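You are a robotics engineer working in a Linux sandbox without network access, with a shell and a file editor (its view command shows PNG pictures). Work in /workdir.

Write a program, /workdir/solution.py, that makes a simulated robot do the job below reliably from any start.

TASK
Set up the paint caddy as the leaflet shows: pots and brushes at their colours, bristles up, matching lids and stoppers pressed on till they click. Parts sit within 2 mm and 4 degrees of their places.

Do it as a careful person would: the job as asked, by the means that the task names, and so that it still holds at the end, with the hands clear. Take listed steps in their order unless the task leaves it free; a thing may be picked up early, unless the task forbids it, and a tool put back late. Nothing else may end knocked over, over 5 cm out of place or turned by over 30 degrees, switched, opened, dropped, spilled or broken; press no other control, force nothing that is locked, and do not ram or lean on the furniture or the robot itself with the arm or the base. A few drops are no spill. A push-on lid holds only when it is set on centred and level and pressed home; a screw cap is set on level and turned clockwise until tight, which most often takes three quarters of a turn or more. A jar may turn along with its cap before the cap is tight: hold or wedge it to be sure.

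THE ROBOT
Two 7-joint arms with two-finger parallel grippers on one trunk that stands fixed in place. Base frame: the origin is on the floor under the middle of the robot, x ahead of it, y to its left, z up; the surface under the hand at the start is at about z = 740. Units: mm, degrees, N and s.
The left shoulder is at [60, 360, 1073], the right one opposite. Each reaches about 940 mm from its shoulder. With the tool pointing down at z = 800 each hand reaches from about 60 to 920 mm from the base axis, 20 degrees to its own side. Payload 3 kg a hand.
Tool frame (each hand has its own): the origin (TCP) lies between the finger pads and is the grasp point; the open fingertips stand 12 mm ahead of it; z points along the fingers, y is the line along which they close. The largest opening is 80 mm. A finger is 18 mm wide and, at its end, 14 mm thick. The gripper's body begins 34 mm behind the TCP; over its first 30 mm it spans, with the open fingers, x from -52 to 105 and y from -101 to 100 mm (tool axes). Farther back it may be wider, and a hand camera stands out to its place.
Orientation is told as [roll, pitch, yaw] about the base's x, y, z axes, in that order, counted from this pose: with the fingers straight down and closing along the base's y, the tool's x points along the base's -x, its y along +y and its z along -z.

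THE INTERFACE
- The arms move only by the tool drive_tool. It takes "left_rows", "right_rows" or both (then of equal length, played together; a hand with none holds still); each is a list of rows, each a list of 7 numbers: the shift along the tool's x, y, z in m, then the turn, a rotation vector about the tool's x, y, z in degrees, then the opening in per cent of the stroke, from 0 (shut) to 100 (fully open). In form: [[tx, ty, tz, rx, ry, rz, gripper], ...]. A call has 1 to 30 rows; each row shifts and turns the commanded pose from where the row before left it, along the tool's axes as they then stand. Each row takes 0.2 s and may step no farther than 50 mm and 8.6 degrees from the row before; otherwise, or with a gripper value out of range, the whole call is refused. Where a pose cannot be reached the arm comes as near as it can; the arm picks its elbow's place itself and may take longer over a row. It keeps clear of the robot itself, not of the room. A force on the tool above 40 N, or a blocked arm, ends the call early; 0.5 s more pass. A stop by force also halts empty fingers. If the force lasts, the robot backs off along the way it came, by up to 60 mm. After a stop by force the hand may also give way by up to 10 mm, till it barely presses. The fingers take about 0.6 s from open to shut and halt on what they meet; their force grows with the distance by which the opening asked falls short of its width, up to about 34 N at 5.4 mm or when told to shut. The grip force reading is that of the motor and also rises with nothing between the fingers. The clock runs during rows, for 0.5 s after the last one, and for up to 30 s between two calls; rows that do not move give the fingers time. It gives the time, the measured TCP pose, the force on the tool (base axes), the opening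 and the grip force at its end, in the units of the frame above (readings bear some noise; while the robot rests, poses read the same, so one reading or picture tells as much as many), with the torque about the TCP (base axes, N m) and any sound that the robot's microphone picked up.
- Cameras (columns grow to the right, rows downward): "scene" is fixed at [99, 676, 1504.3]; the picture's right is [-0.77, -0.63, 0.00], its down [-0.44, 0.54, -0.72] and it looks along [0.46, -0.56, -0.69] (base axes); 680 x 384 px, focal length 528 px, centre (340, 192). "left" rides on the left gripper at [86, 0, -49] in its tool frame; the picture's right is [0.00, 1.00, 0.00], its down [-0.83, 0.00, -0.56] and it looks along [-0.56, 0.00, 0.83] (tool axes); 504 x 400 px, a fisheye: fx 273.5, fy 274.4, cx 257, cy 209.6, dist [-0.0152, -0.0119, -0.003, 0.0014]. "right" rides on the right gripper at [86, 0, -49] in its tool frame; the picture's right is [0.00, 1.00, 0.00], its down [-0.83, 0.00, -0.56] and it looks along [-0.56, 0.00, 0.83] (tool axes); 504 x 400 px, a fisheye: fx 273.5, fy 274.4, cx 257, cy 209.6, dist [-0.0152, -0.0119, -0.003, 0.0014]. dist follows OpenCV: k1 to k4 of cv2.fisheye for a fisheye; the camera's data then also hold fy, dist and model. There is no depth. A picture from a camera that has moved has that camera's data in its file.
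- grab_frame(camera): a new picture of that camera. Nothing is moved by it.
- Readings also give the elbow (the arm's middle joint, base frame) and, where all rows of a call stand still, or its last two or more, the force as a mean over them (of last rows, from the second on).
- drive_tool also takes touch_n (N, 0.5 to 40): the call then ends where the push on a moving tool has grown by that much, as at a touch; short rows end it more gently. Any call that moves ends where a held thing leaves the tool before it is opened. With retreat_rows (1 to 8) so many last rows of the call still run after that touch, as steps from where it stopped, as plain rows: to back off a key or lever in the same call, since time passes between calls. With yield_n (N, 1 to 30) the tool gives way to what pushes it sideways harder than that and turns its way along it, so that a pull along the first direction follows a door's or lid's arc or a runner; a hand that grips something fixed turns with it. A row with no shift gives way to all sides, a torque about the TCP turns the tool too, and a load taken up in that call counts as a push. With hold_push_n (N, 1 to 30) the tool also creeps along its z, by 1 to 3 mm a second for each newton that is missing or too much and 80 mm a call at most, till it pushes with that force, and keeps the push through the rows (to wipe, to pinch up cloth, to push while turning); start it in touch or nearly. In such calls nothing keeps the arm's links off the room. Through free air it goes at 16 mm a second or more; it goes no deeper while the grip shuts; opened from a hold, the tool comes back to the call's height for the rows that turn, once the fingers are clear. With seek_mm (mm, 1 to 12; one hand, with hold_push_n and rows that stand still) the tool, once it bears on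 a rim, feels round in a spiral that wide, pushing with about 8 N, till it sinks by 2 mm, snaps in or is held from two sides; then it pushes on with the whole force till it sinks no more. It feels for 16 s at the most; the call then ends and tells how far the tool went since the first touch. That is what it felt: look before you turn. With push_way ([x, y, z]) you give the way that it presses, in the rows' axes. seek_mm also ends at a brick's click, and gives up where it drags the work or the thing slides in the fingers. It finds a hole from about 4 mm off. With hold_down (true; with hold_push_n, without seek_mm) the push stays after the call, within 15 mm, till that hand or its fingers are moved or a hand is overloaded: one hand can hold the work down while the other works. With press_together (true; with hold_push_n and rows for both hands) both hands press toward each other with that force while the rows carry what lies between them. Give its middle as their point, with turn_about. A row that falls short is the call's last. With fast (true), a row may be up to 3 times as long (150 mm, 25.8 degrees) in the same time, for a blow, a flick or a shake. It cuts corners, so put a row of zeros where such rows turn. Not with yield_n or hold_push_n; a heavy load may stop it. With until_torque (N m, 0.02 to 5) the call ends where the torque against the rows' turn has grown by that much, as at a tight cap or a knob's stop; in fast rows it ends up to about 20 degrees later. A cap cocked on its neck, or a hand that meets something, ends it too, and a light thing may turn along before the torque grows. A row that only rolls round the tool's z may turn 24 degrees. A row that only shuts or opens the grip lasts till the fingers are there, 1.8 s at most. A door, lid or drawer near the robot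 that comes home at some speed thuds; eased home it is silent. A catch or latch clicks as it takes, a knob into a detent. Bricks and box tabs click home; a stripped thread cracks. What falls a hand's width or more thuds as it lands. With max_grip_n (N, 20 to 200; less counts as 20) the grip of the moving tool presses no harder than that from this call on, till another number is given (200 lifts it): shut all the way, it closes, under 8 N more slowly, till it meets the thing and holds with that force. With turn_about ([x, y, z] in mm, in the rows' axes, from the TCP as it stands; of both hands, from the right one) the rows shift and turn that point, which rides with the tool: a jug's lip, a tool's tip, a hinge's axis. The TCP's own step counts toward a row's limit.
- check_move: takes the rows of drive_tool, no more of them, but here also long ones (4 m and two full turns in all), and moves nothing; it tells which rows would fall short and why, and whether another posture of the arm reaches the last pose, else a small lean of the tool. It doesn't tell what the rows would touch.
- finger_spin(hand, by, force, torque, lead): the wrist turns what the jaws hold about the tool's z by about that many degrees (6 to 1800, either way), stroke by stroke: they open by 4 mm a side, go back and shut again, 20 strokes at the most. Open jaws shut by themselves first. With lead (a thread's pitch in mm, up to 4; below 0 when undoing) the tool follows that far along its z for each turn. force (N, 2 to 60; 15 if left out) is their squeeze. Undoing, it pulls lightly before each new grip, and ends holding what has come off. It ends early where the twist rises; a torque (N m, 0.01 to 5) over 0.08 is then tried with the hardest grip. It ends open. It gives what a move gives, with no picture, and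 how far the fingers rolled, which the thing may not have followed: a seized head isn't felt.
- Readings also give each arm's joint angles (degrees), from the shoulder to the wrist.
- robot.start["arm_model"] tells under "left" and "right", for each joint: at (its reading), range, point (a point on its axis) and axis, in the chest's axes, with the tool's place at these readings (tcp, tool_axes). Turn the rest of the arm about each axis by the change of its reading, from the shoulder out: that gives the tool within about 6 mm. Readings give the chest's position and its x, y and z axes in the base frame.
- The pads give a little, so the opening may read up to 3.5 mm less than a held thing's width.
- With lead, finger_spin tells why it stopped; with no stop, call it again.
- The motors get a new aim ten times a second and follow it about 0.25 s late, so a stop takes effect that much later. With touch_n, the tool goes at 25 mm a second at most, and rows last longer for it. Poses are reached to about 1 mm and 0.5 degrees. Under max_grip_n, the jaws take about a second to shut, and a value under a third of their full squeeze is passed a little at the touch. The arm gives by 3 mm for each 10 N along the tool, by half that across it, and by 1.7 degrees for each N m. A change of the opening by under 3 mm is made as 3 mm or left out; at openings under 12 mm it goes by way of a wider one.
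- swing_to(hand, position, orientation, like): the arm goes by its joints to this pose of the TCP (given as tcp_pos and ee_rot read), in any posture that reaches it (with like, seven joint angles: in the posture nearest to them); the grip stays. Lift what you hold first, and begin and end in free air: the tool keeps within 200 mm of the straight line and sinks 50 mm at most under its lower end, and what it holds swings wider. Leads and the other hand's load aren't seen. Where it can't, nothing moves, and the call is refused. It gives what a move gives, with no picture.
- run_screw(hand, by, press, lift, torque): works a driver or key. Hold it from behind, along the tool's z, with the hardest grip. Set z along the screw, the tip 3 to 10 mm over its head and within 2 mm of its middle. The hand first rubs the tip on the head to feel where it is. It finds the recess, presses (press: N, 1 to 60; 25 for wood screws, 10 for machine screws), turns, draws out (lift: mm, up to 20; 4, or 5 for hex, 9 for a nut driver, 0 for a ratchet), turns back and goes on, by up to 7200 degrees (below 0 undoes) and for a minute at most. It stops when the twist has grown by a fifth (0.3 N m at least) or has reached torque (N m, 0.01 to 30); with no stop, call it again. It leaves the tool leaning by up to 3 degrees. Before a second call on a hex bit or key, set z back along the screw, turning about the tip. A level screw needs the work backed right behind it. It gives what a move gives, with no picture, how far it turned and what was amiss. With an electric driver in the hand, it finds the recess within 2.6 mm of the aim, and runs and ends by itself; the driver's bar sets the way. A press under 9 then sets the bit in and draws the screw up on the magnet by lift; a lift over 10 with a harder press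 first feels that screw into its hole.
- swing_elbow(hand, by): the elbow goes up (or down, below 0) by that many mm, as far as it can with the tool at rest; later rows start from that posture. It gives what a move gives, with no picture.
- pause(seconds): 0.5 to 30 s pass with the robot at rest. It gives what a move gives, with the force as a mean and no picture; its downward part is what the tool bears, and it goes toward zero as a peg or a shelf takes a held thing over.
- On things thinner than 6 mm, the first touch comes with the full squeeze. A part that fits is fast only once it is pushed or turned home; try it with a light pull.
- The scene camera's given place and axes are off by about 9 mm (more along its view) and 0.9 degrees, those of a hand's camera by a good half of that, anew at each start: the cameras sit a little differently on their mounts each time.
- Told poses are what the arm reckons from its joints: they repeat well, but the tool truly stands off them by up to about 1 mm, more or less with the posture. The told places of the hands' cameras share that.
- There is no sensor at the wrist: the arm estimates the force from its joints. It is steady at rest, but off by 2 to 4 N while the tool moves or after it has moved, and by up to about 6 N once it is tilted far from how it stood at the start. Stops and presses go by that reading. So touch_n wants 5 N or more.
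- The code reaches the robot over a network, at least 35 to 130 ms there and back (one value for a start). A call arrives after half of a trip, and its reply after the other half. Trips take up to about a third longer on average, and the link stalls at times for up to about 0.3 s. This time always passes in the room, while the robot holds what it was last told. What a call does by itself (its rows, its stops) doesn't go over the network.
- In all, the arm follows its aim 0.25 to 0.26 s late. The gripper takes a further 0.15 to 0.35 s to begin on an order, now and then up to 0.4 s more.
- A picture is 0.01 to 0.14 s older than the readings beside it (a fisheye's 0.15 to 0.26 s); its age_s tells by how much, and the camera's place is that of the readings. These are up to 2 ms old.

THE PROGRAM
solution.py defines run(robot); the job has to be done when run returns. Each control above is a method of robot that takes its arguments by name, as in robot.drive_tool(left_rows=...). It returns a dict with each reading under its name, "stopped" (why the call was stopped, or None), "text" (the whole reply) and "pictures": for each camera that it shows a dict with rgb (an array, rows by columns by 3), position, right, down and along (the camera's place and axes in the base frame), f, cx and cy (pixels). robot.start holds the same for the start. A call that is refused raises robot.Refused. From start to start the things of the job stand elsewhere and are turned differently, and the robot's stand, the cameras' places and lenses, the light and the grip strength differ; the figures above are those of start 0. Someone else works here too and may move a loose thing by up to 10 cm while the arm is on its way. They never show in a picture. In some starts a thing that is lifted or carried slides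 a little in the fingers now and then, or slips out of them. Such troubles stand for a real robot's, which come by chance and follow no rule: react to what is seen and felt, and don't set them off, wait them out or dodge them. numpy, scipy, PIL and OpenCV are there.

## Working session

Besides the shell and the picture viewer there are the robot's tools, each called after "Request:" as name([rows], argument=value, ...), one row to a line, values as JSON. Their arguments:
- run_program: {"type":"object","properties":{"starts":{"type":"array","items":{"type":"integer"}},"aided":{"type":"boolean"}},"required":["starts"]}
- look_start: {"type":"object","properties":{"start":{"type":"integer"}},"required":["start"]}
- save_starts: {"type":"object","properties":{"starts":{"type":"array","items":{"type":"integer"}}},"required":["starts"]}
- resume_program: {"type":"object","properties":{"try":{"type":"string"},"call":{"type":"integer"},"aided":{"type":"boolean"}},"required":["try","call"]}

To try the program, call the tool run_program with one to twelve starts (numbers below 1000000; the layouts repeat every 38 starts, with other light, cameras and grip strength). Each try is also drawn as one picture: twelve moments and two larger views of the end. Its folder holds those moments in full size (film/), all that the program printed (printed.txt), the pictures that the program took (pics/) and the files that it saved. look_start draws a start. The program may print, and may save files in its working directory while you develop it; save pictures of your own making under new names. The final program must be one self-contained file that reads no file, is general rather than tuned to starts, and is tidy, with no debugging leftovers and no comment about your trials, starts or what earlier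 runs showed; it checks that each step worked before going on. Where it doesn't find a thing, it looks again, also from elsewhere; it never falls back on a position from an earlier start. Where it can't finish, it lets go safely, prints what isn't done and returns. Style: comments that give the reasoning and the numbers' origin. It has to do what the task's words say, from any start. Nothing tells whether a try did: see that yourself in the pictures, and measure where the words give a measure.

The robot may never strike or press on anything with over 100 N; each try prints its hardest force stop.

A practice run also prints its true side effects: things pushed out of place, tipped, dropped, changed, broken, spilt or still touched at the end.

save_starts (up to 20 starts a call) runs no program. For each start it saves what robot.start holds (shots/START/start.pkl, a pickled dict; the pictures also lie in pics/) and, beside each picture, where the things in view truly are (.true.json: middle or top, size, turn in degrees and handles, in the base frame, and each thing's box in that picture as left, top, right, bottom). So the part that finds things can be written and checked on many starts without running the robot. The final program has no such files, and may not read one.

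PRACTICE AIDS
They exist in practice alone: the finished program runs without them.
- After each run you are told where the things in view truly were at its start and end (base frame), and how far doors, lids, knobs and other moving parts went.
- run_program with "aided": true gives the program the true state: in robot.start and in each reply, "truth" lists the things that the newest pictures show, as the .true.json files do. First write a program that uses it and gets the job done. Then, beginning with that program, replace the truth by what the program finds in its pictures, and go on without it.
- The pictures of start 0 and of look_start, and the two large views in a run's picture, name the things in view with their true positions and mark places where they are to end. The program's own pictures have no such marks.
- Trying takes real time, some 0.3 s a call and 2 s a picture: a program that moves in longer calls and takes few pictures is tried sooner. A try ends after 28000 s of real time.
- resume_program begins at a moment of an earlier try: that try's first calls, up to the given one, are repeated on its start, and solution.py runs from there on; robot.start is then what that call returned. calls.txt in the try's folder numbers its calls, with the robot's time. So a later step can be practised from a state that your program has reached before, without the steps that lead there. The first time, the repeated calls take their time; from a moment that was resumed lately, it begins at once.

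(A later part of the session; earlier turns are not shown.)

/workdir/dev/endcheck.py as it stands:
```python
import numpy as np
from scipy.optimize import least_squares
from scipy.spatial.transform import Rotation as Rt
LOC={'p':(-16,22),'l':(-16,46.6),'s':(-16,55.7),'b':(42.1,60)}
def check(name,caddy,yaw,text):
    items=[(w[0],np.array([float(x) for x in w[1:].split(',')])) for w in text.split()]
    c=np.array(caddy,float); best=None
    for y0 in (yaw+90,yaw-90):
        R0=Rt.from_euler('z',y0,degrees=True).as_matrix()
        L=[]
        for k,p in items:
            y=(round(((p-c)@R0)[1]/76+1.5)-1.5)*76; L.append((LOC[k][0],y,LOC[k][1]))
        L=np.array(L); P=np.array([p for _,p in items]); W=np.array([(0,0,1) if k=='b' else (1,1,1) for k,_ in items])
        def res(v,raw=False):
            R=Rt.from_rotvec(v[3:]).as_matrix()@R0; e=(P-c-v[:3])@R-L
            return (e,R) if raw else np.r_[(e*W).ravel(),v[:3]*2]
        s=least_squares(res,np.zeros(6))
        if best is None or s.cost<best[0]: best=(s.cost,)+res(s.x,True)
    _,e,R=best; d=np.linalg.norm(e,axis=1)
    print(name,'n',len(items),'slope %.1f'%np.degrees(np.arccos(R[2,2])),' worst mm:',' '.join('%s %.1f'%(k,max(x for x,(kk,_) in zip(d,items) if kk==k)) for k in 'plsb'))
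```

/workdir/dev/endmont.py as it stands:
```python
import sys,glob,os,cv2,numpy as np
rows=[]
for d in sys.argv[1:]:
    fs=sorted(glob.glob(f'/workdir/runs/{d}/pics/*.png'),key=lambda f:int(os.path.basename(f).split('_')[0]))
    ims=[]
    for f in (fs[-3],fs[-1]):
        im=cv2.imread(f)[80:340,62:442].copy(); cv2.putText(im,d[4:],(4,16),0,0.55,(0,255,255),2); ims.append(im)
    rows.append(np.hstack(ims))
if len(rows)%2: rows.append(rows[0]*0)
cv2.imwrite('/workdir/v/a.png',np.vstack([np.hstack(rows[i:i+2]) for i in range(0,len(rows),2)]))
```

Request:
run_program(starts=[7024,7025,7026,7027,7028,7029,7030,7031,7032,7033,7034,7035])

```text
start 7024: the program ran to its end; ended at 1013 s after 653 calls; force stops 0; side effects: none; picture: runs/039_start7024/film.png
truly, at the start (base frame, mm): paint caddy middle [538.0, 87.0, 760.0], turned -6.0 degrees; non-spill pot middle [683.0, 227.0, 775.0], turned -163.0 degrees; chubby brush middle [791.0, 86.0, 764.0], turned -90.0 degrees; non-spill pot middle [542.0, 300.0, 772.0], turned 159.0 degrees; chubby brush middle [792.0, -6.0, 764.0], turned -90.0 degrees; non-spill pot middle [749.0, 390.0, 775.0], turned 165.0 degrees; chubby brush middle [792.0, 40.0, 764.0], turned -90.0 degrees; non-spill pot middle [579.0, 405.0, 775.0], turned 57.0 degrees; chubby brush middle [791.0, 132.0, 764.0], turned -90.0 degrees; funnel lid middle [590.0, -276.0, 753.0], turned -23.0 degrees; pot stopper middle [798.0, -147.0, 758.0], turned 0.0 degrees; funnel lid middle [772.0, -278.0, 753.0], turned 29.0 degrees; pot stopper middle [822.0, -80.0, 758.0], turned 92.0 degrees; funnel lid middle [618.0, -160.0, 753.0], turned 0.0 degrees; pot stopper middle [819.0, 195.0, 758.0], turned 118.0 degrees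; funnel lid middle [708.0, -159.0, 753.0], turned 0.0 degrees
truly, at the end (base frame, mm): paint caddy middle [539.0, 87.0, 760.0], turned -6.0 degrees; non-spill pot middle [423.0, 84.0, 778.0], turned -54.0 degrees; chubby brush middle [428.0, 141.0, 817.0], turned -83.0 degrees; non-spill pot middle [499.0, 76.0, 781.0], turned 164.0 degrees; chubby brush middle [503.0, 133.0, 820.0], turned -87.0 degrees; non-spill pot middle [574.0, 67.0, 783.0], turned 164.0 degrees; chubby brush middle [579.0, 125.0, 822.0], turned -83.0 degrees; non-spill pot middle [649.0, 59.0, 786.0], turned 102.0 degrees; chubby brush middle [654.0, 117.0, 825.0], turned -163.0 degrees; funnel lid middle [422.0, 84.0, 803.0], turned -111.0 degrees; pot stopper middle [421.0, 84.0, 812.0], turned -40.0 degrees; funnel lid middle [498.0, 76.0, 806.0], turned 119.0 degrees; pot stopper middle [497.0, 76.0, 815.0], turned -121.0 degrees; funnel lid middle [573.0, 67.0, 808.0], turned 57.0 degrees; pot stopper middle [573.0, 67.0, 817.0], turned 82.0 degrees; funnel lid middle [648.0, 59.0, 811.0], turned -61.0 degrees
green lid: it is not where it was
The caddy is set up.

start 7025: the program ran to its end; ended at 1009 s after 665 calls; force stops 0; side effects: none; picture: runs/039_start7025/film.png
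truly, at the start (base frame, mm): paint caddy middle [580.0, 105.0, 761.0], turned -90.0 degrees; non-spill pot middle [655.0, 327.0, 775.0], turned -90.0 degrees; chubby brush middle [739.0, 128.0, 764.0], turned -90.0 degrees; non-spill pot middle [494.0, 337.0, 773.0], turned 77.0 degrees; chubby brush middle [739.0, 36.0, 764.0], turned -90.0 degrees; non-spill pot middle [655.0, 417.0, 775.0], turned -90.0 degrees; chubby brush middle [739.0, 82.0, 764.0], turned -90.0 degrees; non-spill pot middle [565.0, 417.0, 775.0], turned -90.0 degrees; chubby brush middle [739.0, 174.0, 764.0], turned -90.0 degrees; funnel lid middle [543.0, -263.0, 752.0], turned 74.0 degrees; pot stopper middle [690.0, -38.0, 758.0], turned -133.0 degrees; funnel lid middle [672.0, -212.0, 753.0], turned -56.0 degrees; pot stopper middle [768.0, -23.0, 758.0], turned -42.0 degrees; funnel lid middle [406.0, -69.0, 747.0], turned 145.0 degrees; pot stopper middle [697.0, 233.0, 758.0], turned 160.0 degrees; funnel lid middle [655.0, -117.0, 753.0], turned 0.0 degrees
truly, at the end (base frame, mm): paint caddy middle [581.0, 105.0, 761.0], turned -90.0 degrees; non-spill pot middle [565.0, 219.0, 783.0], turned 109.0 degrees; chubby brush middle [623.0, 219.0, 821.0], turned 41.0 degrees; non-spill pot middle [564.0, 143.0, 783.0], turned 125.0 degrees; chubby brush middle [623.0, 143.0, 821.0], turned 146.0 degrees; non-spill pot middle [565.0, 67.0, 783.0], turned -8.0 degrees; chubby brush middle [623.0, 67.0, 821.0], turned 146.0 degrees; non-spill pot middle [565.0, -8.0, 783.0], turned -109.0 degrees; chubby brush middle [623.0, -9.0, 821.0], turned 131.0 degrees; funnel lid middle [565.0, 219.0, 808.0], turned -106.0 degrees; pot stopper middle [565.0, 219.0, 817.0], turned -135.0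 degrees; funnel lid middle [564.0, 143.0, 808.0], turned 125.0 degrees; pot stopper middle [564.0, 143.0, 817.0], turned -22.0 degrees; funnel lid middle [565.0, 67.0, 808.0], turned 171.0 degrees; pot stopper middle [565.0, 67.0, 817.0], turned 4.0 degrees; funnel lid middle [565.0, -8.0, 808.0], turned -36.0 degrees
red pot: the left arm was stopped: stopped in row 8 (left hand): the held thing left the tool; the commanded pose is now the measured one
red pot: it has slipped out of the fingers
red pot: it is not where it was
The caddy is set up.

start 7026: the program ran to its end; ended at 1000 s after 633 calls; force stops 0; side effects: none; picture: runs/039_start7026/film.png
truly, at the start (base frame, mm): paint caddy middle [492.0, 111.0, 760.0], turned 12.0 degrees; non-spill pot middle [687.0, 295.0, 775.0], turned -88.0 degrees; chubby brush middle [739.0, 128.0, 764.0], turned -90.0 degrees; non-spill pot middle [597.0, 339.0, 775.0], turned -166.0 degrees; chubby brush middle [739.0, 36.0, 764.0], turned -90.0 degrees; non-spill pot middle [640.0, 439.0, 775.0], turned -114.0 degrees; chubby brush middle [739.0, 82.0, 764.0], turned -90.0 degrees; non-spill pot middle [565.0, 417.0, 775.0], turned -90.0 degrees; chubby brush middle [739.0, 174.0, 764.0], turned -90.0 degrees; funnel lid middle [547.0, -239.0, 753.0], turned 87.0 degrees; pot stopper middle [787.0, -84.0, 758.0], turned -23.0 degrees; funnel lid middle [647.0, -251.0, 753.0], turned -91.0 degrees; pot stopper middle [745.0, -40.0, 758.0], turned 0.0 degrees; funnel lid middle [565.0, -117.0, 753.0], turned 0.0 degrees; pot stopper middle [715.0, 225.0, 758.0], turned 159.0 degrees; funnel lid middle [655.0, -117.0, 753.0], turned 0.0 degrees
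truly, at the end (base frame, mm): paint caddy middle [492.0, 111.0, 760.0], turned 12.0 degrees; non-spill pot middle [382.0, 72.0, 779.0], turned 83.0 degrees; chubby brush middle [369.0, 129.0, 817.0], turned 90.0 degrees; non-spill pot middle [457.0, 88.0, 781.0], turned 113.0 degrees; chubby brush middle [443.0, 144.0, 819.0], turned -1.0 degrees; non-spill pot middle [532.0, 103.0, 784.0], turned 168.0 degrees; chubby brush middle [518.0, 160.0, 822.0], turned -89.0 degrees; non-spill pot middle [605.0, 119.0, 786.0], turned 113.0 degrees; chubby brush middle [592.0, 176.0, 824.0], turned -1.0 degrees; funnel lid middle [382.0, 72.0, 803.0], turned -38.0 degrees; pot stopper middle [381.0, 72.0, 812.0], turned -43.0 degrees; funnel lid middle [457.0, 88.0, 806.0], turned -28.0 degrees; pot stopper middle [456.0, 88.0, 815.0], turned -51.0 degrees; funnel lid middle [531.0, 103.0, 808.0], turned -36.0 degrees; pot stopper middle [531.0, 103.0, 817.0], turned -112.0 degrees; funnel lid middle [604.0, 119.0, 811.0], turned -127.0 degrees
red pot: it is not where it was
The caddy is set up.

start 7027: the program ran to its end; ended at 993 s after 656 calls; force stops 0; side effects: none; picture: runs/039_start7027/film.png
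truly, at the start (base frame, mm): paint caddy middle [479.0, 137.0, 760.0], turned 136.0 degrees; non-spill pot middle [655.0, 377.0, 775.0], turned -90.0 degrees; chubby brush middle [739.0, 178.0, 764.0], turned -90.0 degrees; non-spill pot middle [531.0, 358.0, 775.0], turned -25.0 degrees; chubby brush middle [739.0, 86.0, 764.0], turned -90.0 degrees; non-spill pot middle [695.0, 480.0, 775.0], turned -37.0 degrees; chubby brush middle [739.0, 132.0, 764.0], turned -90.0 degrees; non-spill pot middle [490.0, 459.0, 772.0], turned 98.0 degrees; chubby brush middle [739.0, 224.0, 764.0], turned -90.0 degrees; funnel lid middle [528.0, -206.0, 752.0], turned -107.0 degrees; pot stopper middle [802.0, -55.0, 758.0], turned 81.0 degrees; funnel lid middle [658.0, -210.0, 753.0], turned -68.0 degrees; pot stopper middle [768.0, 23.0, 758.0], turned -150.0 degrees; funnel lid middle [520.0, -80.0, 753.0], turned -36.0 degrees; pot stopper middle [745.0, 300.0, 758.0], turned 0.0 degrees; funnel lid middle [655.0, -67.0, 753.0], turned 0.0 degrees
truly, at the end (base frame, mm): paint caddy middle [480.0, 137.0, 760.0], turned 136.0 degrees; non-spill pot middle [573.0, 70.0, 785.0], turned -170.0 degrees; chubby brush middle [531.0, 28.0, 822.0], turned 178.0 degrees; non-spill pot middle [518.0, 123.0, 783.0], turned 146.0 degrees; chubby brush middle [476.0, 81.0, 820.0], turned -1.0 degrees; non-spill pot middle [463.0, 175.0, 782.0], turned 167.0 degrees; chubby brush middle [421.0, 133.0, 819.0], turned 179.0 degrees; non-spill pot middle [409.0, 228.0, 780.0], turned 78.0 degrees; chubby brush middle [366.0, 186.0, 817.0], turned 177.0 degrees; funnel lid middle [572.0, 70.0, 810.0], turned 163.0 degrees; pot stopper middle [571.0, 70.0, 819.0], turned -84.0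 degrees; funnel lid middle [517.0, 123.0, 808.0], turned 31.0 degrees; pot stopper middle [517.0, 123.0, 817.0], turned 48.0 degrees; funnel lid middle [462.0, 175.0, 806.0], turned 34.0 degrees; pot stopper middle [462.0, 175.0, 815.0], turned -58.0 degrees; funnel lid middle [408.0, 228.0, 804.0], turned -10.0 degrees
green pot: the jaws did not meet it
green pot: it is not where it was
The caddy is set up.

start 7028: the program ran to its end; ended at 928 s after 617 calls; force stops 0; side effects: none; picture: runs/039_start7028/film.png
truly, at the start (base frame, mm): paint caddy middle [630.0, 205.0, 761.0], turned -90.0 degrees; non-spill pot middle [705.0, 427.0, 775.0], turned -90.0 degrees; chubby brush middle [789.0, 228.0, 764.0], turned -90.0 degrees; non-spill pot middle [562.0, 430.0, 775.0], turned 25.0 degrees; chubby brush middle [789.0, 136.0, 764.0], turned -90.0 degrees; non-spill pot middle [731.0, 506.0, 775.0], turned 57.0 degrees; chubby brush middle [789.0, 182.0, 764.0], turned -90.0 degrees; non-spill pot middle [594.0, 547.0, 775.0], turned -30.0 degrees; chubby brush middle [789.0, 274.0, 764.0], turned -90.0 degrees; funnel lid middle [611.0, -136.0, 753.0], turned -151.0 degrees; pot stopper middle [795.0, -5.0, 758.0], turned 0.0 degrees; funnel lid middle [741.0, -114.0, 753.0], turned 57.0 degrees; pot stopper middle [807.0, 53.0, 758.0], turned 104.0 degrees; funnel lid middle [508.0, 26.0, 747.0], turned -107.0 degrees; pot stopper middle [829.0, 363.0, 758.0], turned -129.0 degrees; funnel lid middle [705.0, -17.0, 753.0], turned 0.0 degrees
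truly, at the end (base frame, mm): paint caddy middle [631.0, 205.0, 761.0], turned -90.0 degrees; non-spill pot middle [616.0, 319.0, 783.0], turned 156.0 degrees; chubby brush middle [673.0, 319.0, 821.0], turned -173.0 degrees; non-spill pot middle [615.0, 243.0, 783.0], turned 58.0 degrees; chubby brush middle [673.0, 243.0, 821.0], turned 156.0 degrees; non-spill pot middle [615.0, 167.0, 783.0], turned -14.0 degrees; chubby brush middle [673.0, 166.0, 821.0], turned -126.0 degrees; non-spill pot middle [615.0, 91.0, 783.0], turned -47.0 degrees; chubby brush middle [673.0, 91.0, 821.0], turned -21.0 degrees; funnel lid middle [616.0, 319.0, 808.0], turned -163.0 degrees; pot stopper middle [616.0, 319.0, 817.0], turned -10.0 degrees; funnel lid middle [615.0, 243.0, 808.0], turned 48.0 degrees; pot stopper middle [615.0, 243.0, 817.0], turned 94.0 degrees; funnel lid middle [615.0, 167.0, 808.0], turned -161.0 degrees; pot stopper middle [615.0, 167.0, 817.0], turned 12.0 degrees; funnel lid middle [615.0, 91.0, 808.0], turned -5.0 degrees
The caddy is set up.

start 7029: the program ran to its end; ended at 952 s after 616 calls; force stops 0; side effects: none; picture: runs/039_start7029/film.png
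truly, at the start (base frame, mm): paint caddy middle [580.0, 55.0, 761.0], turned -90.0 degrees; non-spill pot middle [655.0, 277.0, 775.0], turned -90.0 degrees; chubby brush middle [739.0, 78.0, 764.0], turned -90.0 degrees; non-spill pot middle [489.0, 287.0, 772.0], turned -174.0 degrees; chubby brush middle [739.0, -14.0, 764.0], turned -90.0 degrees; non-spill pot middle [717.0, 385.0, 775.0], turned 50.0 degrees; chubby brush middle [739.0, 32.0, 764.0], turned -90.0 degrees; non-spill pot middle [571.0, 407.0, 775.0], turned -10.0 degrees; chubby brush middle [739.0, 124.0, 764.0], turned -90.0 degrees; funnel lid middle [596.0, -300.0, 753.0], turned -3.0 degrees; pot stopper middle [766.0, -149.0, 758.0], turned -105.0 degrees; funnel lid middle [693.0, -297.0, 753.0], turned 172.0 degrees; pot stopper middle [745.0, -90.0, 758.0], turned 0.0 degrees; funnel lid middle [498.0, -192.0, 752.0], turned 99.0 degrees; pot stopper middle [745.0, 200.0, 758.0], turned 0.0 degrees; funnel lid middle [675.0, -169.0, 753.0], turned -121.0 degrees
truly, at the end (base frame, mm): paint caddy middle [581.0, 56.0, 761.0], turned -90.0 degrees; non-spill pot middle [565.0, 169.0, 783.0], turned -48.0 degrees; chubby brush middle [623.0, 170.0, 821.0], turned -18.0 degrees; non-spill pot middle [565.0, 94.0, 783.0], turned -41.0 degrees; chubby brush middle [623.0, 94.0, 821.0], turned 147.0 degrees; non-spill pot middle [565.0, 17.0, 783.0], turned -153.0 degrees; chubby brush middle [623.0, 17.0, 821.0], turned 147.0 degrees; non-spill pot middle [565.0, -59.0, 783.0], turned 138.0 degrees; chubby brush middle [623.0, -59.0, 821.0], turned 161.0 degrees; funnel lid middle [565.0, 169.0, 808.0], turned 25.0 degrees; pot stopper middle [565.0, 169.0, 817.0], turned -82.0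 degrees; funnel lid middle [565.0, 94.0, 808.0], turned 20.0 degrees; pot stopper middle [565.0, 94.0, 817.0], turned -101.0 degrees; funnel lid middle [565.0, 17.0, 808.0], turned 59.0 degrees; pot stopper middle [565.0, 17.0, 817.0], turned 75.0 degrees; funnel lid middle [565.0, -59.0, 808.0], turned -150.0 degrees
The caddy is set up.

start 7030: the program ran to its end; ended at 1140 s after 748 calls; force stops 0; side effects: none; picture: runs/039_start7030/film.png
truly, at the start (base frame, mm): paint caddy middle [503.0, 55.0, 761.0], turned -127.0 degrees; non-spill pot middle [655.0, 277.0, 775.0], turned -90.0 degrees; chubby brush middle [739.0, 78.0, 764.0], turned -90.0 degrees; non-spill pot middle [525.0, 294.0, 775.0], turned -76.0 degrees; chubby brush middle [739.0, -14.0, 764.0], turned -90.0 degrees; non-spill pot middle [660.0, 406.0, 775.0], turned 140.0 degrees; chubby brush middle [739.0, 32.0, 764.0], turned -90.0 degrees; non-spill pot middle [498.0, 422.0, 772.0], turned 170.0 degrees; chubby brush middle [739.0, 124.0, 764.0], turned -90.0 degrees; funnel lid middle [556.0, -295.0, 753.0], turned 127.0 degrees; pot stopper middle [742.0, -127.0, 758.0], turned -177.0 degrees; funnel lid middle [643.0, -249.0, 753.0], turned 177.0 degrees; pot stopper middle [800.0, -97.0, 758.0], turned 59.0 degrees; funnel lid middle [502.0, -180.0, 752.0], turned 86.0 degrees; pot stopper middle [793.0, 224.0, 758.0], turned 104.0 degrees; funnel lid middle [655.0, -167.0, 753.0], turned 0.0 degrees
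truly, at the end (base frame, mm): paint caddy middle [503.0, 56.0, 761.0], turned -127.0 degrees; non-spill pot middle [559.0, 156.0, 785.0], turned 5.0 degrees; chubby brush middle [603.0, 120.0, 825.0], turned 177.0 degrees; non-spill pot middle [512.0, 96.0, 783.0], turned -45.0 degrees; chubby brush middle [557.0, 60.0, 823.0], turned 176.0 degrees; non-spill pot middle [466.0, 35.0, 781.0], turned 178.0 degrees; chubby brush middle [510.0, 0.0, 822.0], turned 177.0 degrees; non-spill pot middle [421.0, -25.0, 779.0], turned 32.0 degrees; chubby brush middle [465.0, -60.0, 820.0], turned -3.0 degrees; funnel lid middle [558.0, 156.0, 810.0], turned -153.0 degrees; pot stopper middle [557.0, 156.0, 819.0], turned 151.0 degrees; funnel lid middle [511.0, 96.0, 808.0], turned -119.0 degrees; pot stopper middle [511.0, 96.0, 817.0], turned 50.0 degrees; funnel lid middle [465.0, 35.0, 806.0], turned -65.0 degrees; pot stopper middle [465.0, 35.0, 815.0], turned 91.0 degrees; funnel lid middle [420.0, -25.0, 804.0], turned -123.0 degrees
yellow pot: the left arm was stopped: stopped in row 5 (left hand): the held thing left the tool; the commanded pose is now the measured one
yellow pot: it has slipped out of the fingers
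yellow pot: the left arm was stopped: stopped in row 6 (left hand): the held thing left the tool; the commanded pose is now the measured one
yellow pot: it has slipped out of the fingers
The caddy is set up.

start 7031: the program ran to its end; ended at 972 s after 610 calls; force stops 0; side effects: none; picture: runs/039_start7031/film.png
truly, at the start (base frame, mm): paint caddy middle [580.0, 105.0, 761.0], turned -90.0 degrees; non-spill pot middle [655.0, 327.0, 775.0], turned -90.0 degrees; chubby brush middle [739.0, 128.0, 764.0], turned -90.0 degrees; non-spill pot middle [525.0, 342.0, 775.0], turned -123.0 degrees; chubby brush middle [739.0, 36.0, 764.0], turned -90.0 degrees; non-spill pot middle [720.0, 408.0, 775.0], turned -48.0 degrees; chubby brush middle [739.0, 82.0, 764.0], turned -90.0 degrees; non-spill pot middle [616.0, 429.0, 775.0], turned 115.0 degrees; chubby brush middle [739.0, 174.0, 764.0], turned -90.0 degrees; funnel lid middle [545.0, -223.0, 753.0], turned -115.0 degrees; pot stopper middle [741.0, -85.0, 758.0], turned 85.0 degrees; funnel lid middle [708.0, -257.0, 753.0], turned -88.0 degrees; pot stopper middle [806.0, -19.0, 758.0], turned -29.0 degrees; funnel lid middle [539.0, -105.0, 753.0], turned 117.0 degrees; pot stopper middle [798.0, 266.0, 758.0], turned 53.0 degrees; funnel lid middle [655.0, -117.0, 753.0], turned 0.0 degrees
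truly, at the end (base frame, mm): paint caddy middle [582.0, 106.0, 761.0], turned -90.0 degrees; non-spill pot middle [566.0, 220.0, 783.0], turned -171.0 degrees; chubby brush middle [624.0, 220.0, 821.0], turned 177.0 degrees; non-spill pot middle [566.0, 144.0, 783.0], turned 7.0 degrees; chubby brush middle [624.0, 145.0, 821.0], turned 148.0 degrees; non-spill pot middle [566.0, 68.0, 783.0], turned -99.0 degrees; chubby brush middle [624.0, 68.0, 821.0], turned 148.0 degrees; non-spill pot middle [566.0, -8.0, 783.0], turned 35.0 degrees; chubby brush middle [624.0, -7.0, 821.0], turned -18.0 degrees; funnel lid middle [566.0, 220.0, 808.0], turned 62.0 degrees; pot stopper middle [566.0, 220.0, 817.0], turned -153.0 degrees; funnel lid middle [566.0, 144.0, 808.0], turned 141.0 degrees; pot stopper middle [566.0, 144.0, 817.0], turned 113.0 degrees; funnel lid middle [566.0, 68.0, 808.0], turned 83.0 degrees; pot stopper middle [566.0, 68.0, 817.0], turned -138.0 degrees; funnel lid middle [566.0, -8.0, 808.0], turned -118.0 degrees
red stopper: the jaws did not meet it
red stopper: it is not where it was
The caddy is set up.

start 7032: the program ran to its end; ended at 933 s after 628 calls; force stops 0; side effects: none; picture: runs/039_start7032/film.png
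truly, at the start (base frame, mm): paint caddy middle [518.0, 195.0, 761.0], turned -124.0 degrees; non-spill pot middle [647.0, 410.0, 775.0], turned -157.0 degrees; chubby brush middle [739.0, 228.0, 764.0], turned -90.0 degrees; non-spill pot middle [531.0, 407.0, 775.0], turned -76.0 degrees; chubby brush middle [739.0, 136.0, 764.0], turned -90.0 degrees; non-spill pot middle [712.0, 496.0, 775.0], turned -174.0 degrees; chubby brush middle [739.0, 182.0, 764.0], turned -90.0 degrees; non-spill pot middle [552.0, 578.0, 773.0], turned 124.0 degrees; chubby brush middle [739.0, 274.0, 764.0], turned -90.0 degrees; funnel lid middle [559.0, -122.0, 753.0], turned -87.0 degrees; pot stopper middle [805.0, 5.0, 758.0], turned 25.0 degrees; funnel lid middle [683.0, -115.0, 753.0], turned 113.0 degrees; pot stopper middle [745.0, 60.0, 758.0], turned 0.0 degrees; funnel lid middle [565.0, -17.0, 753.0], turned 0.0 degrees; pot stopper middle [803.0, 360.0, 758.0], turned 15.0 degrees; funnel lid middle [655.0, -17.0, 753.0], turned 0.0 degrees
truly, at the end (base frame, mm): paint caddy middle [519.0, 194.0, 761.0], turned -123.0 degrees; non-spill pot middle [568.0, 299.0, 783.0], turned 121.0 degrees; chubby brush middle [615.0, 267.0, 821.0], turned -158.0 degrees; chubby brush middle [575.0, 203.0, 821.0], turned 38.0 degrees; non-spill pot middle [484.0, 171.0, 783.0], turned -108.0 degrees; chubby brush middle [533.0, 139.0, 821.0], turned -142.0 degrees; non-spill pot middle [444.0, 107.0, 783.0], turned -102.0 degrees; chubby brush middle [492.0, 75.0, 821.0], turned -129.0 degrees; funnel lid middle [568.0, 299.0, 808.0], turned 68.0 degrees; pot stopper middle [568.0, 299.0, 817.0], turned 83.0 degrees; funnel lid middle [526.0, 234.0, 808.0], turned -163.0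 degrees; pot stopper middle [526.0, 234.0, 817.0], turned -41.0 degrees; funnel lid middle [484.0, 171.0, 808.0], turned -36.0 degrees; pot stopper middle [484.0, 171.0, 817.0], turned -180.0 degrees; funnel lid middle [444.0, 107.0, 808.0], turned -69.0 degrees; pot stopper middle [444.0, 107.0, 817.0], turned 179.0 degrees
yellow stopper: the jaws did not meet it
yellow stopper: it is not where it was
The caddy is set up.

start 7033: the program ran to its end; ended at 873 s after 587 calls; force stops 0; side effects: none; picture: runs/039_start7033/film.png
truly, at the start (base frame, mm): paint caddy middle [527.0, 54.0, 761.0], turned 112.0 degrees; non-spill pot middle [701.0, 240.0, 775.0], turned 179.0 degrees; chubby brush middle [747.0, 72.0, 764.0], turned -92.0 degrees; non-spill pot middle [579.0, 276.0, 775.0], turned -92.0 degrees; chubby brush middle [745.0, -20.0, 764.0], turned -92.0 degrees; non-spill pot middle [733.0, 332.0, 775.0], turned -85.0 degrees; chubby brush middle [746.0, 26.0, 764.0], turned -92.0 degrees; non-spill pot middle [537.0, 379.0, 775.0], turned -144.0 degrees; chubby brush middle [748.0, 118.0, 764.0], turned -92.0 degrees; funnel lid middle [514.0, -267.0, 753.0], turned 46.0 degrees; pot stopper middle [795.0, -146.0, 758.0], turned 173.0 degrees; funnel lid middle [669.0, -315.0, 753.0], turned -119.0 degrees; pot stopper middle [786.0, -85.0, 758.0], turned 94.0 degrees; funnel lid middle [620.0, -170.0, 753.0], turned -120.0 degrees; pot stopper middle [756.0, 194.0, 758.0], turned -2.0 degrees; funnel lid middle [709.0, -162.0, 753.0], turned 172.0 degrees
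truly, at the end (base frame, mm): paint caddy middle [527.0, 55.0, 761.0], turned 111.0 degrees; non-spill pot middle [584.0, -45.0, 783.0], turned -115.0 degrees; chubby brush middle [530.0, -66.0, 821.0], turned -13.0 degrees; non-spill pot middle [557.0, 25.0, 783.0], turned 148.0 degrees; chubby brush middle [502.0, 5.0, 821.0], turned -118.0 degrees; non-spill pot middle [529.0, 96.0, 783.0], turned -164.0 degrees; chubby brush middle [474.0, 75.0, 821.0], turned -118.0 degrees; non-spill pot middle [501.0, 167.0, 783.0], turned -24.0 degrees; chubby brush middle [447.0, 146.0, 821.0], turned 32.0 degrees; funnel lid middle [584.0, -45.0, 808.0], turned -168.0 degrees; pot stopper middle [584.0, -45.0, 817.0], turned 25.0 degrees; funnel lid middle [557.0, 25.0, 808.0], turned -112.0 degrees; pot stopper middle [557.0, 25.0, 817.0], turned -78.0 degrees; funnel lid middle [529.0, 96.0, 808.0], turned 63.0 degrees; pot stopper middle [529.0, 96.0, 817.0], turned -129.0 degrees; funnel lid middle [501.0, 167.0, 808.0], turned -95.0 degrees
The caddy is set up.

start 7034: the program ran to its end; ended at 911 s after 587 calls; force stops 0; side effects: none; picture: runs/039_start7034/film.png
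truly, at the start (base frame, mm): paint caddy middle [580.0, 105.0, 761.0], turned -90.0 degrees; non-spill pot middle [655.0, 327.0, 775.0], turned -90.0 degrees; chubby brush middle [739.0, 128.0, 764.0], turned -90.0 degrees; non-spill pot middle [457.0, 230.0, 769.0], turned -129.0 degrees; chubby brush middle [739.0, 36.0, 764.0], turned -90.0 degrees; non-spill pot middle [660.0, 439.0, 775.0], turned -29.0 degrees; chubby brush middle [739.0, 82.0, 764.0], turned -90.0 degrees; non-spill pot middle [575.0, 388.0, 775.0], turned -94.0 degrees; chubby brush middle [739.0, 174.0, 764.0], turned -90.0 degrees; funnel lid middle [544.0, -233.0, 753.0], turned 115.0 degrees; pot stopper middle [745.0, -105.0, 758.0], turned 0.0 degrees; funnel lid middle [657.0, -266.0, 752.0], turned -145.0 degrees; pot stopper middle [783.0, -57.0, 758.0], turned 144.0 degrees; funnel lid middle [565.0, -117.0, 753.0], turned 0.0 degrees; pot stopper middle [745.0, 250.0, 758.0], turned 0.0 degrees; funnel lid middle [656.0, -101.0, 753.0], turned -78.0 degrees
truly, at the end (base frame, mm): paint caddy middle [581.0, 105.0, 761.0], turned -90.0 degrees; non-spill pot middle [565.0, 220.0, 783.0], turned 144.0 degrees; chubby brush middle [623.0, 219.0, 821.0], turned 35.0 degrees; non-spill pot middle [565.0, 144.0, 783.0], turned -176.0 degrees; chubby brush middle [623.0, 143.0, 821.0], turned -70.0 degrees; non-spill pot middle [564.0, 67.0, 783.0], turned -175.0 degrees; chubby brush middle [623.0, 67.0, 821.0], turned 140.0 degrees; non-spill pot middle [565.0, -9.0, 783.0], turned -12.0 degrees; chubby brush middle [623.0, -8.0, 821.0], turned -71.0 degrees; funnel lid middle [565.0, 220.0, 808.0], turned -125.0 degrees; pot stopper middle [565.0, 220.0, 817.0], turned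 -41.0 degrees; funnel lid middle [565.0, 144.0, 808.0], turned -121.0 degrees; pot stopper middle [565.0, 144.0, 817.0], turned -136.0 degrees; funnel lid middle [564.0, 67.0, 808.0], turned 35.0 degrees; pot stopper middle [564.0, 67.0, 817.0], turned -20.0 degrees; funnel lid middle [565.0, -9.0, 808.0], turned -17.0 degrees
The caddy is set up.

start 7035: the program ran to its end; ended at 999 s after 659 calls; force stops 0; side effects: none; picture: runs/039_start7035/film.png
truly, at the start (base frame, mm): paint caddy middle [580.0, 105.0, 761.0], turned -90.0 degrees; non-spill pot middle [709.0, 328.0, 775.0], turned 124.0 degrees; chubby brush middle [739.0, 128.0, 764.0], turned -90.0 degrees; non-spill pot middle [620.0, 310.0, 775.0], turned -37.0 degrees; chubby brush middle [739.0, 36.0, 764.0], turned -90.0 degrees; non-spill pot middle [703.0, 412.0, 775.0], turned 167.0 degrees; chubby brush middle [739.0, 82.0, 764.0], turned -90.0 degrees; non-spill pot middle [582.0, 398.0, 775.0], turned 8.0 degrees; chubby brush middle [739.0, 174.0, 764.0], turned -90.0 degrees; funnel lid middle [543.0, -235.0, 753.0], turned -166.0 degrees; pot stopper middle [807.0, -70.0, 758.0], turned -64.0 degrees; funnel lid middle [702.0, -221.0, 753.0], turned -53.0 degrees; pot stopper middle [745.0, -40.0, 758.0], turned 0.0 degrees; funnel lid middle [524.0, -113.0, 753.0], turned -58.0 degrees; pot stopper middle [773.0, 228.0, 758.0], turned 133.0 degrees; funnel lid middle [655.0, -117.0, 753.0], turned 0.0 degrees
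truly, at the end (base frame, mm): paint caddy middle [581.0, 105.0, 761.0], turned -90.0 degrees; non-spill pot middle [564.0, 219.0, 783.0], turned 115.0 degrees; chubby brush middle [623.0, 219.0, 821.0], turned 29.0 degrees; non-spill pot middle [565.0, 143.0, 783.0], turned 148.0 degrees; chubby brush middle [622.0, 143.0, 821.0], turned 147.0 degrees; non-spill pot middle [564.0, 68.0, 783.0], turned 61.0 degrees; chubby brush middle [622.0, 67.0, 821.0], turned -137.0 degrees; non-spill pot middle [565.0, -9.0, 783.0], turned -55.0 degrees; chubby brush middle [623.0, -9.0, 821.0], turned 27.0 degrees; funnel lid middle [564.0, 219.0, 808.0], turned -150.0 degrees; pot stopper middle [564.0, 219.0, 817.0], turned -49.0 degrees; funnel lid middle [565.0, 143.0, 808.0], turned 99.0 degrees; pot stopper middle [565.0, 143.0, 817.0], turned 10.0 degrees; funnel lid middle [564.0, 68.0, 808.0], turned -51.0 degrees; pot stopper middle [564.0, 68.0, 817.0], turned 54.0 degrees; funnel lid middle [565.0, -9.0, 808.0], turned 158.0 degrees
green pot: the jaws did not meet it
green pot: it is not where it was
green lid: it is not where it was
The caddy is set up.
```

```bash
cd /workdir/dev; cat > c39.py <<'E'
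from endcheck import check
check('7024',(539,87,760),-6,"p423,84,778 b428,141,817 p499,76,781 b503,133,820 p574,67,783 b579,125,822 p649,59,786 b654,117,825 l422,84,803 s421,84,812 l498,76,806 s497,76,815 l573,67,808 s573,67,817 l648,59,811")
check('7025',(581,105,761),-90,"p565,219,783 b623,219,821 p564,143,783 b623,143,821 p565,67,783 b623,67,821 p565,-8,783 b623,-9,821 l565,219,808 s565,219,817 l564,143,808 s564,143,817 l565,67,808 s565,67,817 l565,-8,808")
check('7026',(492,111,760),12,"p382,72,779 b369,129,817 p457,88,781 b443,144,819 p532,103,784 b518,160,822 p605,119,786 b592,176,824 l382,72,803 s381,72,812 l457,88,806 s456,88,815 l531,103,808 s531,103,817 l604,119,811")
check('7027',(480,137,760),136,"p573,70,785 b531,28,822 p518,123,783 b476,81,820 p463,175,782 b421,133,819 p409,228,780 b366,186,817 l572,70,810 s571,70,819 l517,123,808 s517,123,817 l462,175,806 s462,175,815 l408,228,804")
check('7028',(631,205,761),-90,"p616,319,783 b673,319,821 p615,243,783 b673,243,821 p615,167,783 b673,166,821 p615,91,783 b673,91,821 l616,319,808 s616,319,817 l615,243,808 s615,243,817 l615,167,808 s615,167,817 l615,91,808")
check('7029',(581,56,761),-90,"p565,169,783 b623,170,821 p565,94,783 b623,94,821 p565,17,783 b623,17,821 p565,-59,783 b623,-59,821 l565,169,808 s565,169,817 l565,94,808 s565,94,817 l565,17,808 s565,17,817 l565,-59,808")
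check('7030',(503,56,761),-127,"p559,156,785 b603,120,825 p512,96,783 b557,60,823 p466,35,781 b510,0,822 p421,-25,779 b465,-60,820 l558,156,810 s557,156,819 l511,96,808 s511,96,817 l465,35,806 s465,35,815 l420,-25,804")
check('7031',(582,106,761),-90,"p566,220,783 b624,220,821 p566,144,783 b624,145,821 p566,68,783 b624,68,821 p566,-8,783 b624,-7,821 l566,220,808 s566,220,817 l566,144,808 s566,144,817 l566,68,808 s566,68,817 l566,-8,808")
check('7032',(519,194,761),-123,"p568,299,783 b615,267,821 b575,203,821 p484,171,783 b533,139,821 p444,107,783 b492,75,821 l568,299,808 s568,299,817 l526,234,808 s526,234,817 l484,171,808 s484,171,817 l444,107,808 s444,107,817")
check('7033',(527,55,761),111,"p584,-45,783 b530,-66,821 p557,25,783 b502,5,821 p529,96,783 b474,75,821 p501,167,783 b447,146,821 l584,-45,808 s584,-45,817 l557,25,808 s557,25,817 l529,96,808 s529,96,817 l501,167,808")
check('7034',(581,105,761),-90,"p565,220,783 b623,219,821 p565,144,783 b623,143,821 p564,67,783 b623,67,821 p565,-9,783 b623,-8,821 l565,220,808 s565,220,817 l565,144,808 s565,144,817 l564,67,808 s564,67,817 l565,-9,808")
check('7035',(581,105,761),-90,"p564,219,783 b623,219,821 p565,143,783 b622,143,821 p564,68,783 b622,67,821 p565,-9,783 b623,-9,821 l564,219,808 s564,219,817 l565,143,808 s565,143,817 l564,68,808 s564,68,817 l565,-9,808")
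E
python c39.py; python endmont.py 039_start702{4,5,6,7,8,9}; cp ../v/a.png ../v/e1.png; python endmont.py 039_start703{0,1,2,3,4,5}; cp ../v/a.png ../v/e2.png; cd ..; md5sum solution.py runs/039_start7035/solution.py; grep -c "slipped out" runs/03[019]_start70*/printed.txt | grep -v ":0"; grep -l "met something" runs/03[019]_start70*/printed.txt; grep -l "did not meet" runs/03[019]_start70*/printed.txt | wc -l
```

```text
7024 n 15 slope 2.0  worst mm: p 0.7 l 0.8 s 0.8 b 1.0
7025 n 15 slope 0.0  worst mm: p 0.9 l 0.9 s 0.8 b 0.3
7026 n 15 slope 1.9  worst mm: p 0.9 l 1.1 s 0.7 b 1.1
7027 n 15 slope 1.6  worst mm: p 0.7 l 0.5 s 0.7 b 1.1
7028 n 15 slope 0.2  worst mm: p 0.4 l 0.4 s 0.4 b 0.9
7029 n 15 slope 0.1  worst mm: p 0.6 l 0.6 s 0.6 b 0.6
7030 n 15 slope 2.5  worst mm: p 0.8 l 0.7 s 0.4 b 1.1
7031 n 15 slope 0.1  worst mm: p 0.2 l 0.3 s 0.2 b 1.0
7032 n 15 slope 0.1  worst mm: p 0.9 l 0.9 s 0.9 b 1.3
7033 n 15 slope 0.2  worst mm: p 0.7 l 0.8 s 0.7 b 0.9
7034 n 15 slope 0.0  worst mm: p 0.8 l 0.9 s 0.8 b 0.8
7035 n 15 slope 0.1  worst mm: p 1.1 l 1.1 s 1.1 b 0.8
bfc35435eeed0119a8cdc3fe7302eede  solution.py
bfc35435eeed0119a8cdc3fe7302eede  runs/039_start7035/solution.py
runs/030_start7002/printed.txt:2
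runs/030_start7003/printed.txt:2
runs/030_start7009/printed.txt:1
runs/039_start7025/printed.txt:1
runs/039_start7030/printed.txt:2
runs/030_start7001/printed.txt
9
```

View /workdir/v/e1.png

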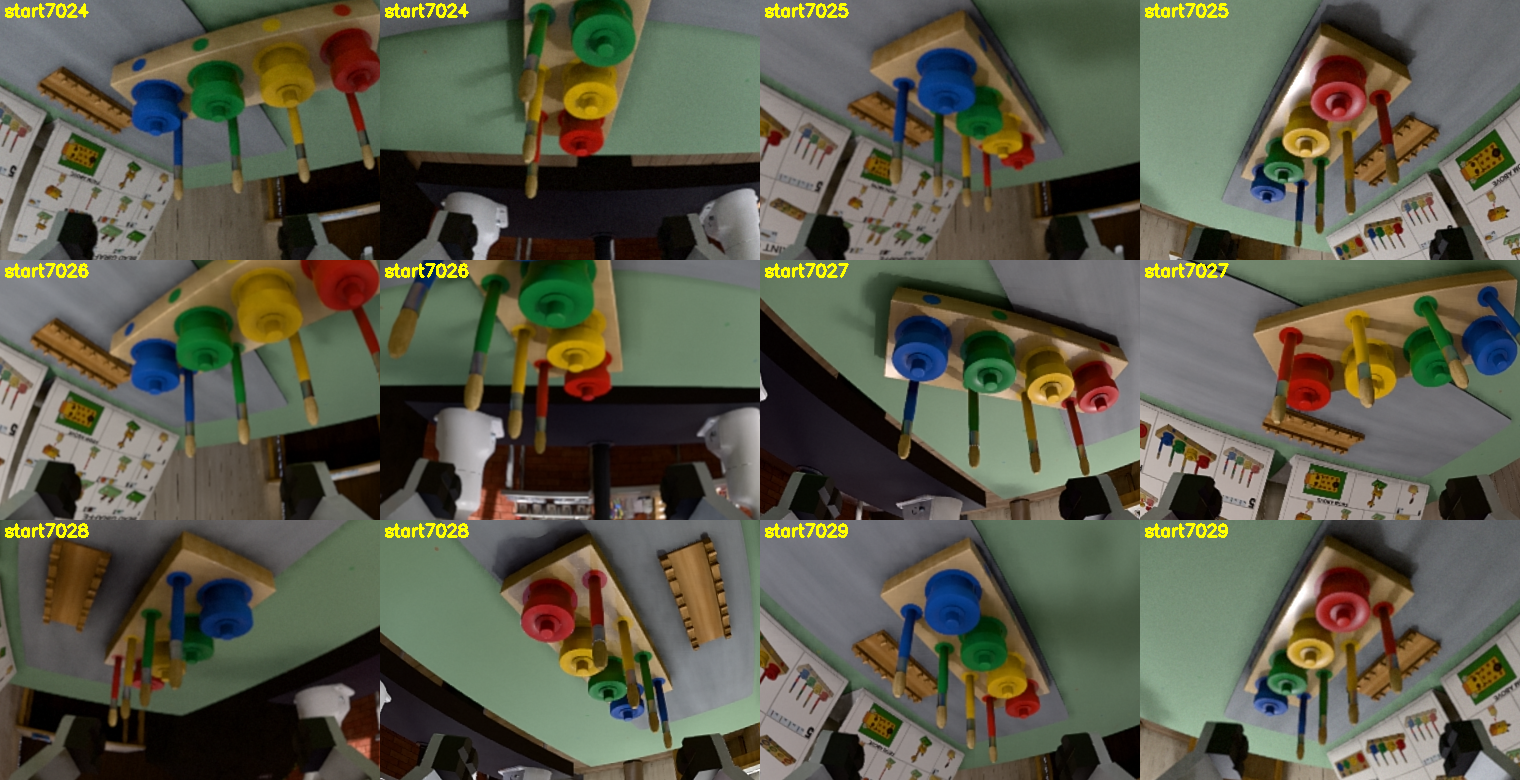

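View /workdir/v/e2.png

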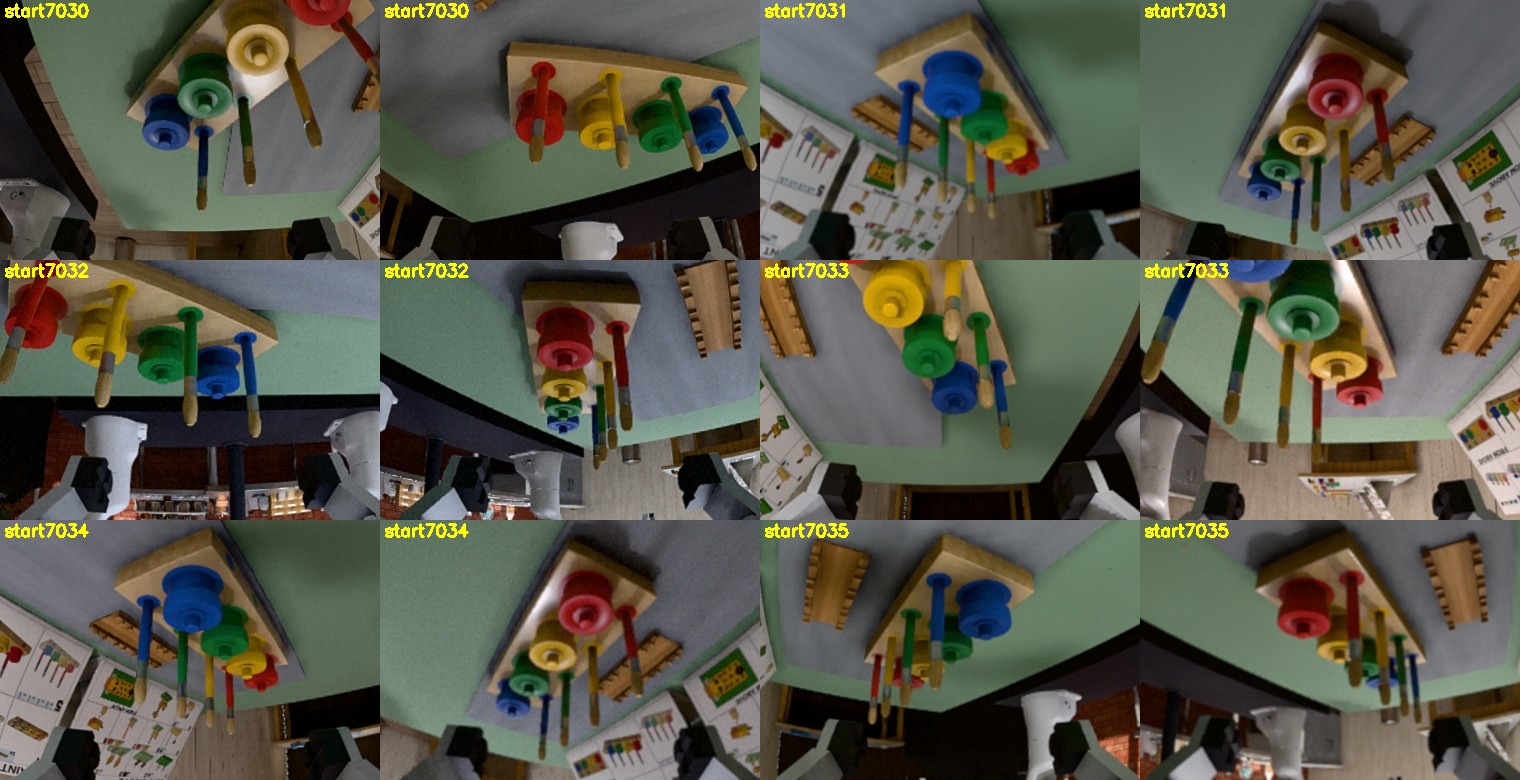

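```bash
cd /workdir && md5sum solution.py dev/final_v2.py && python3 -m py_compile solution.py && echo compiles && wc -l solution.py && (grep -nE "open\(|pickle|np\.load|imread|imwrite|truth" solution.py || echo "no file access, no use of truth")
```

```text
bfc35435eeed0119a8cdc3fe7302eede  solution.py
bfc35435eeed0119a8cdc3fe7302eede  dev/final_v2.py
compiles
1862 solution.py
no file access, no use of truth
```

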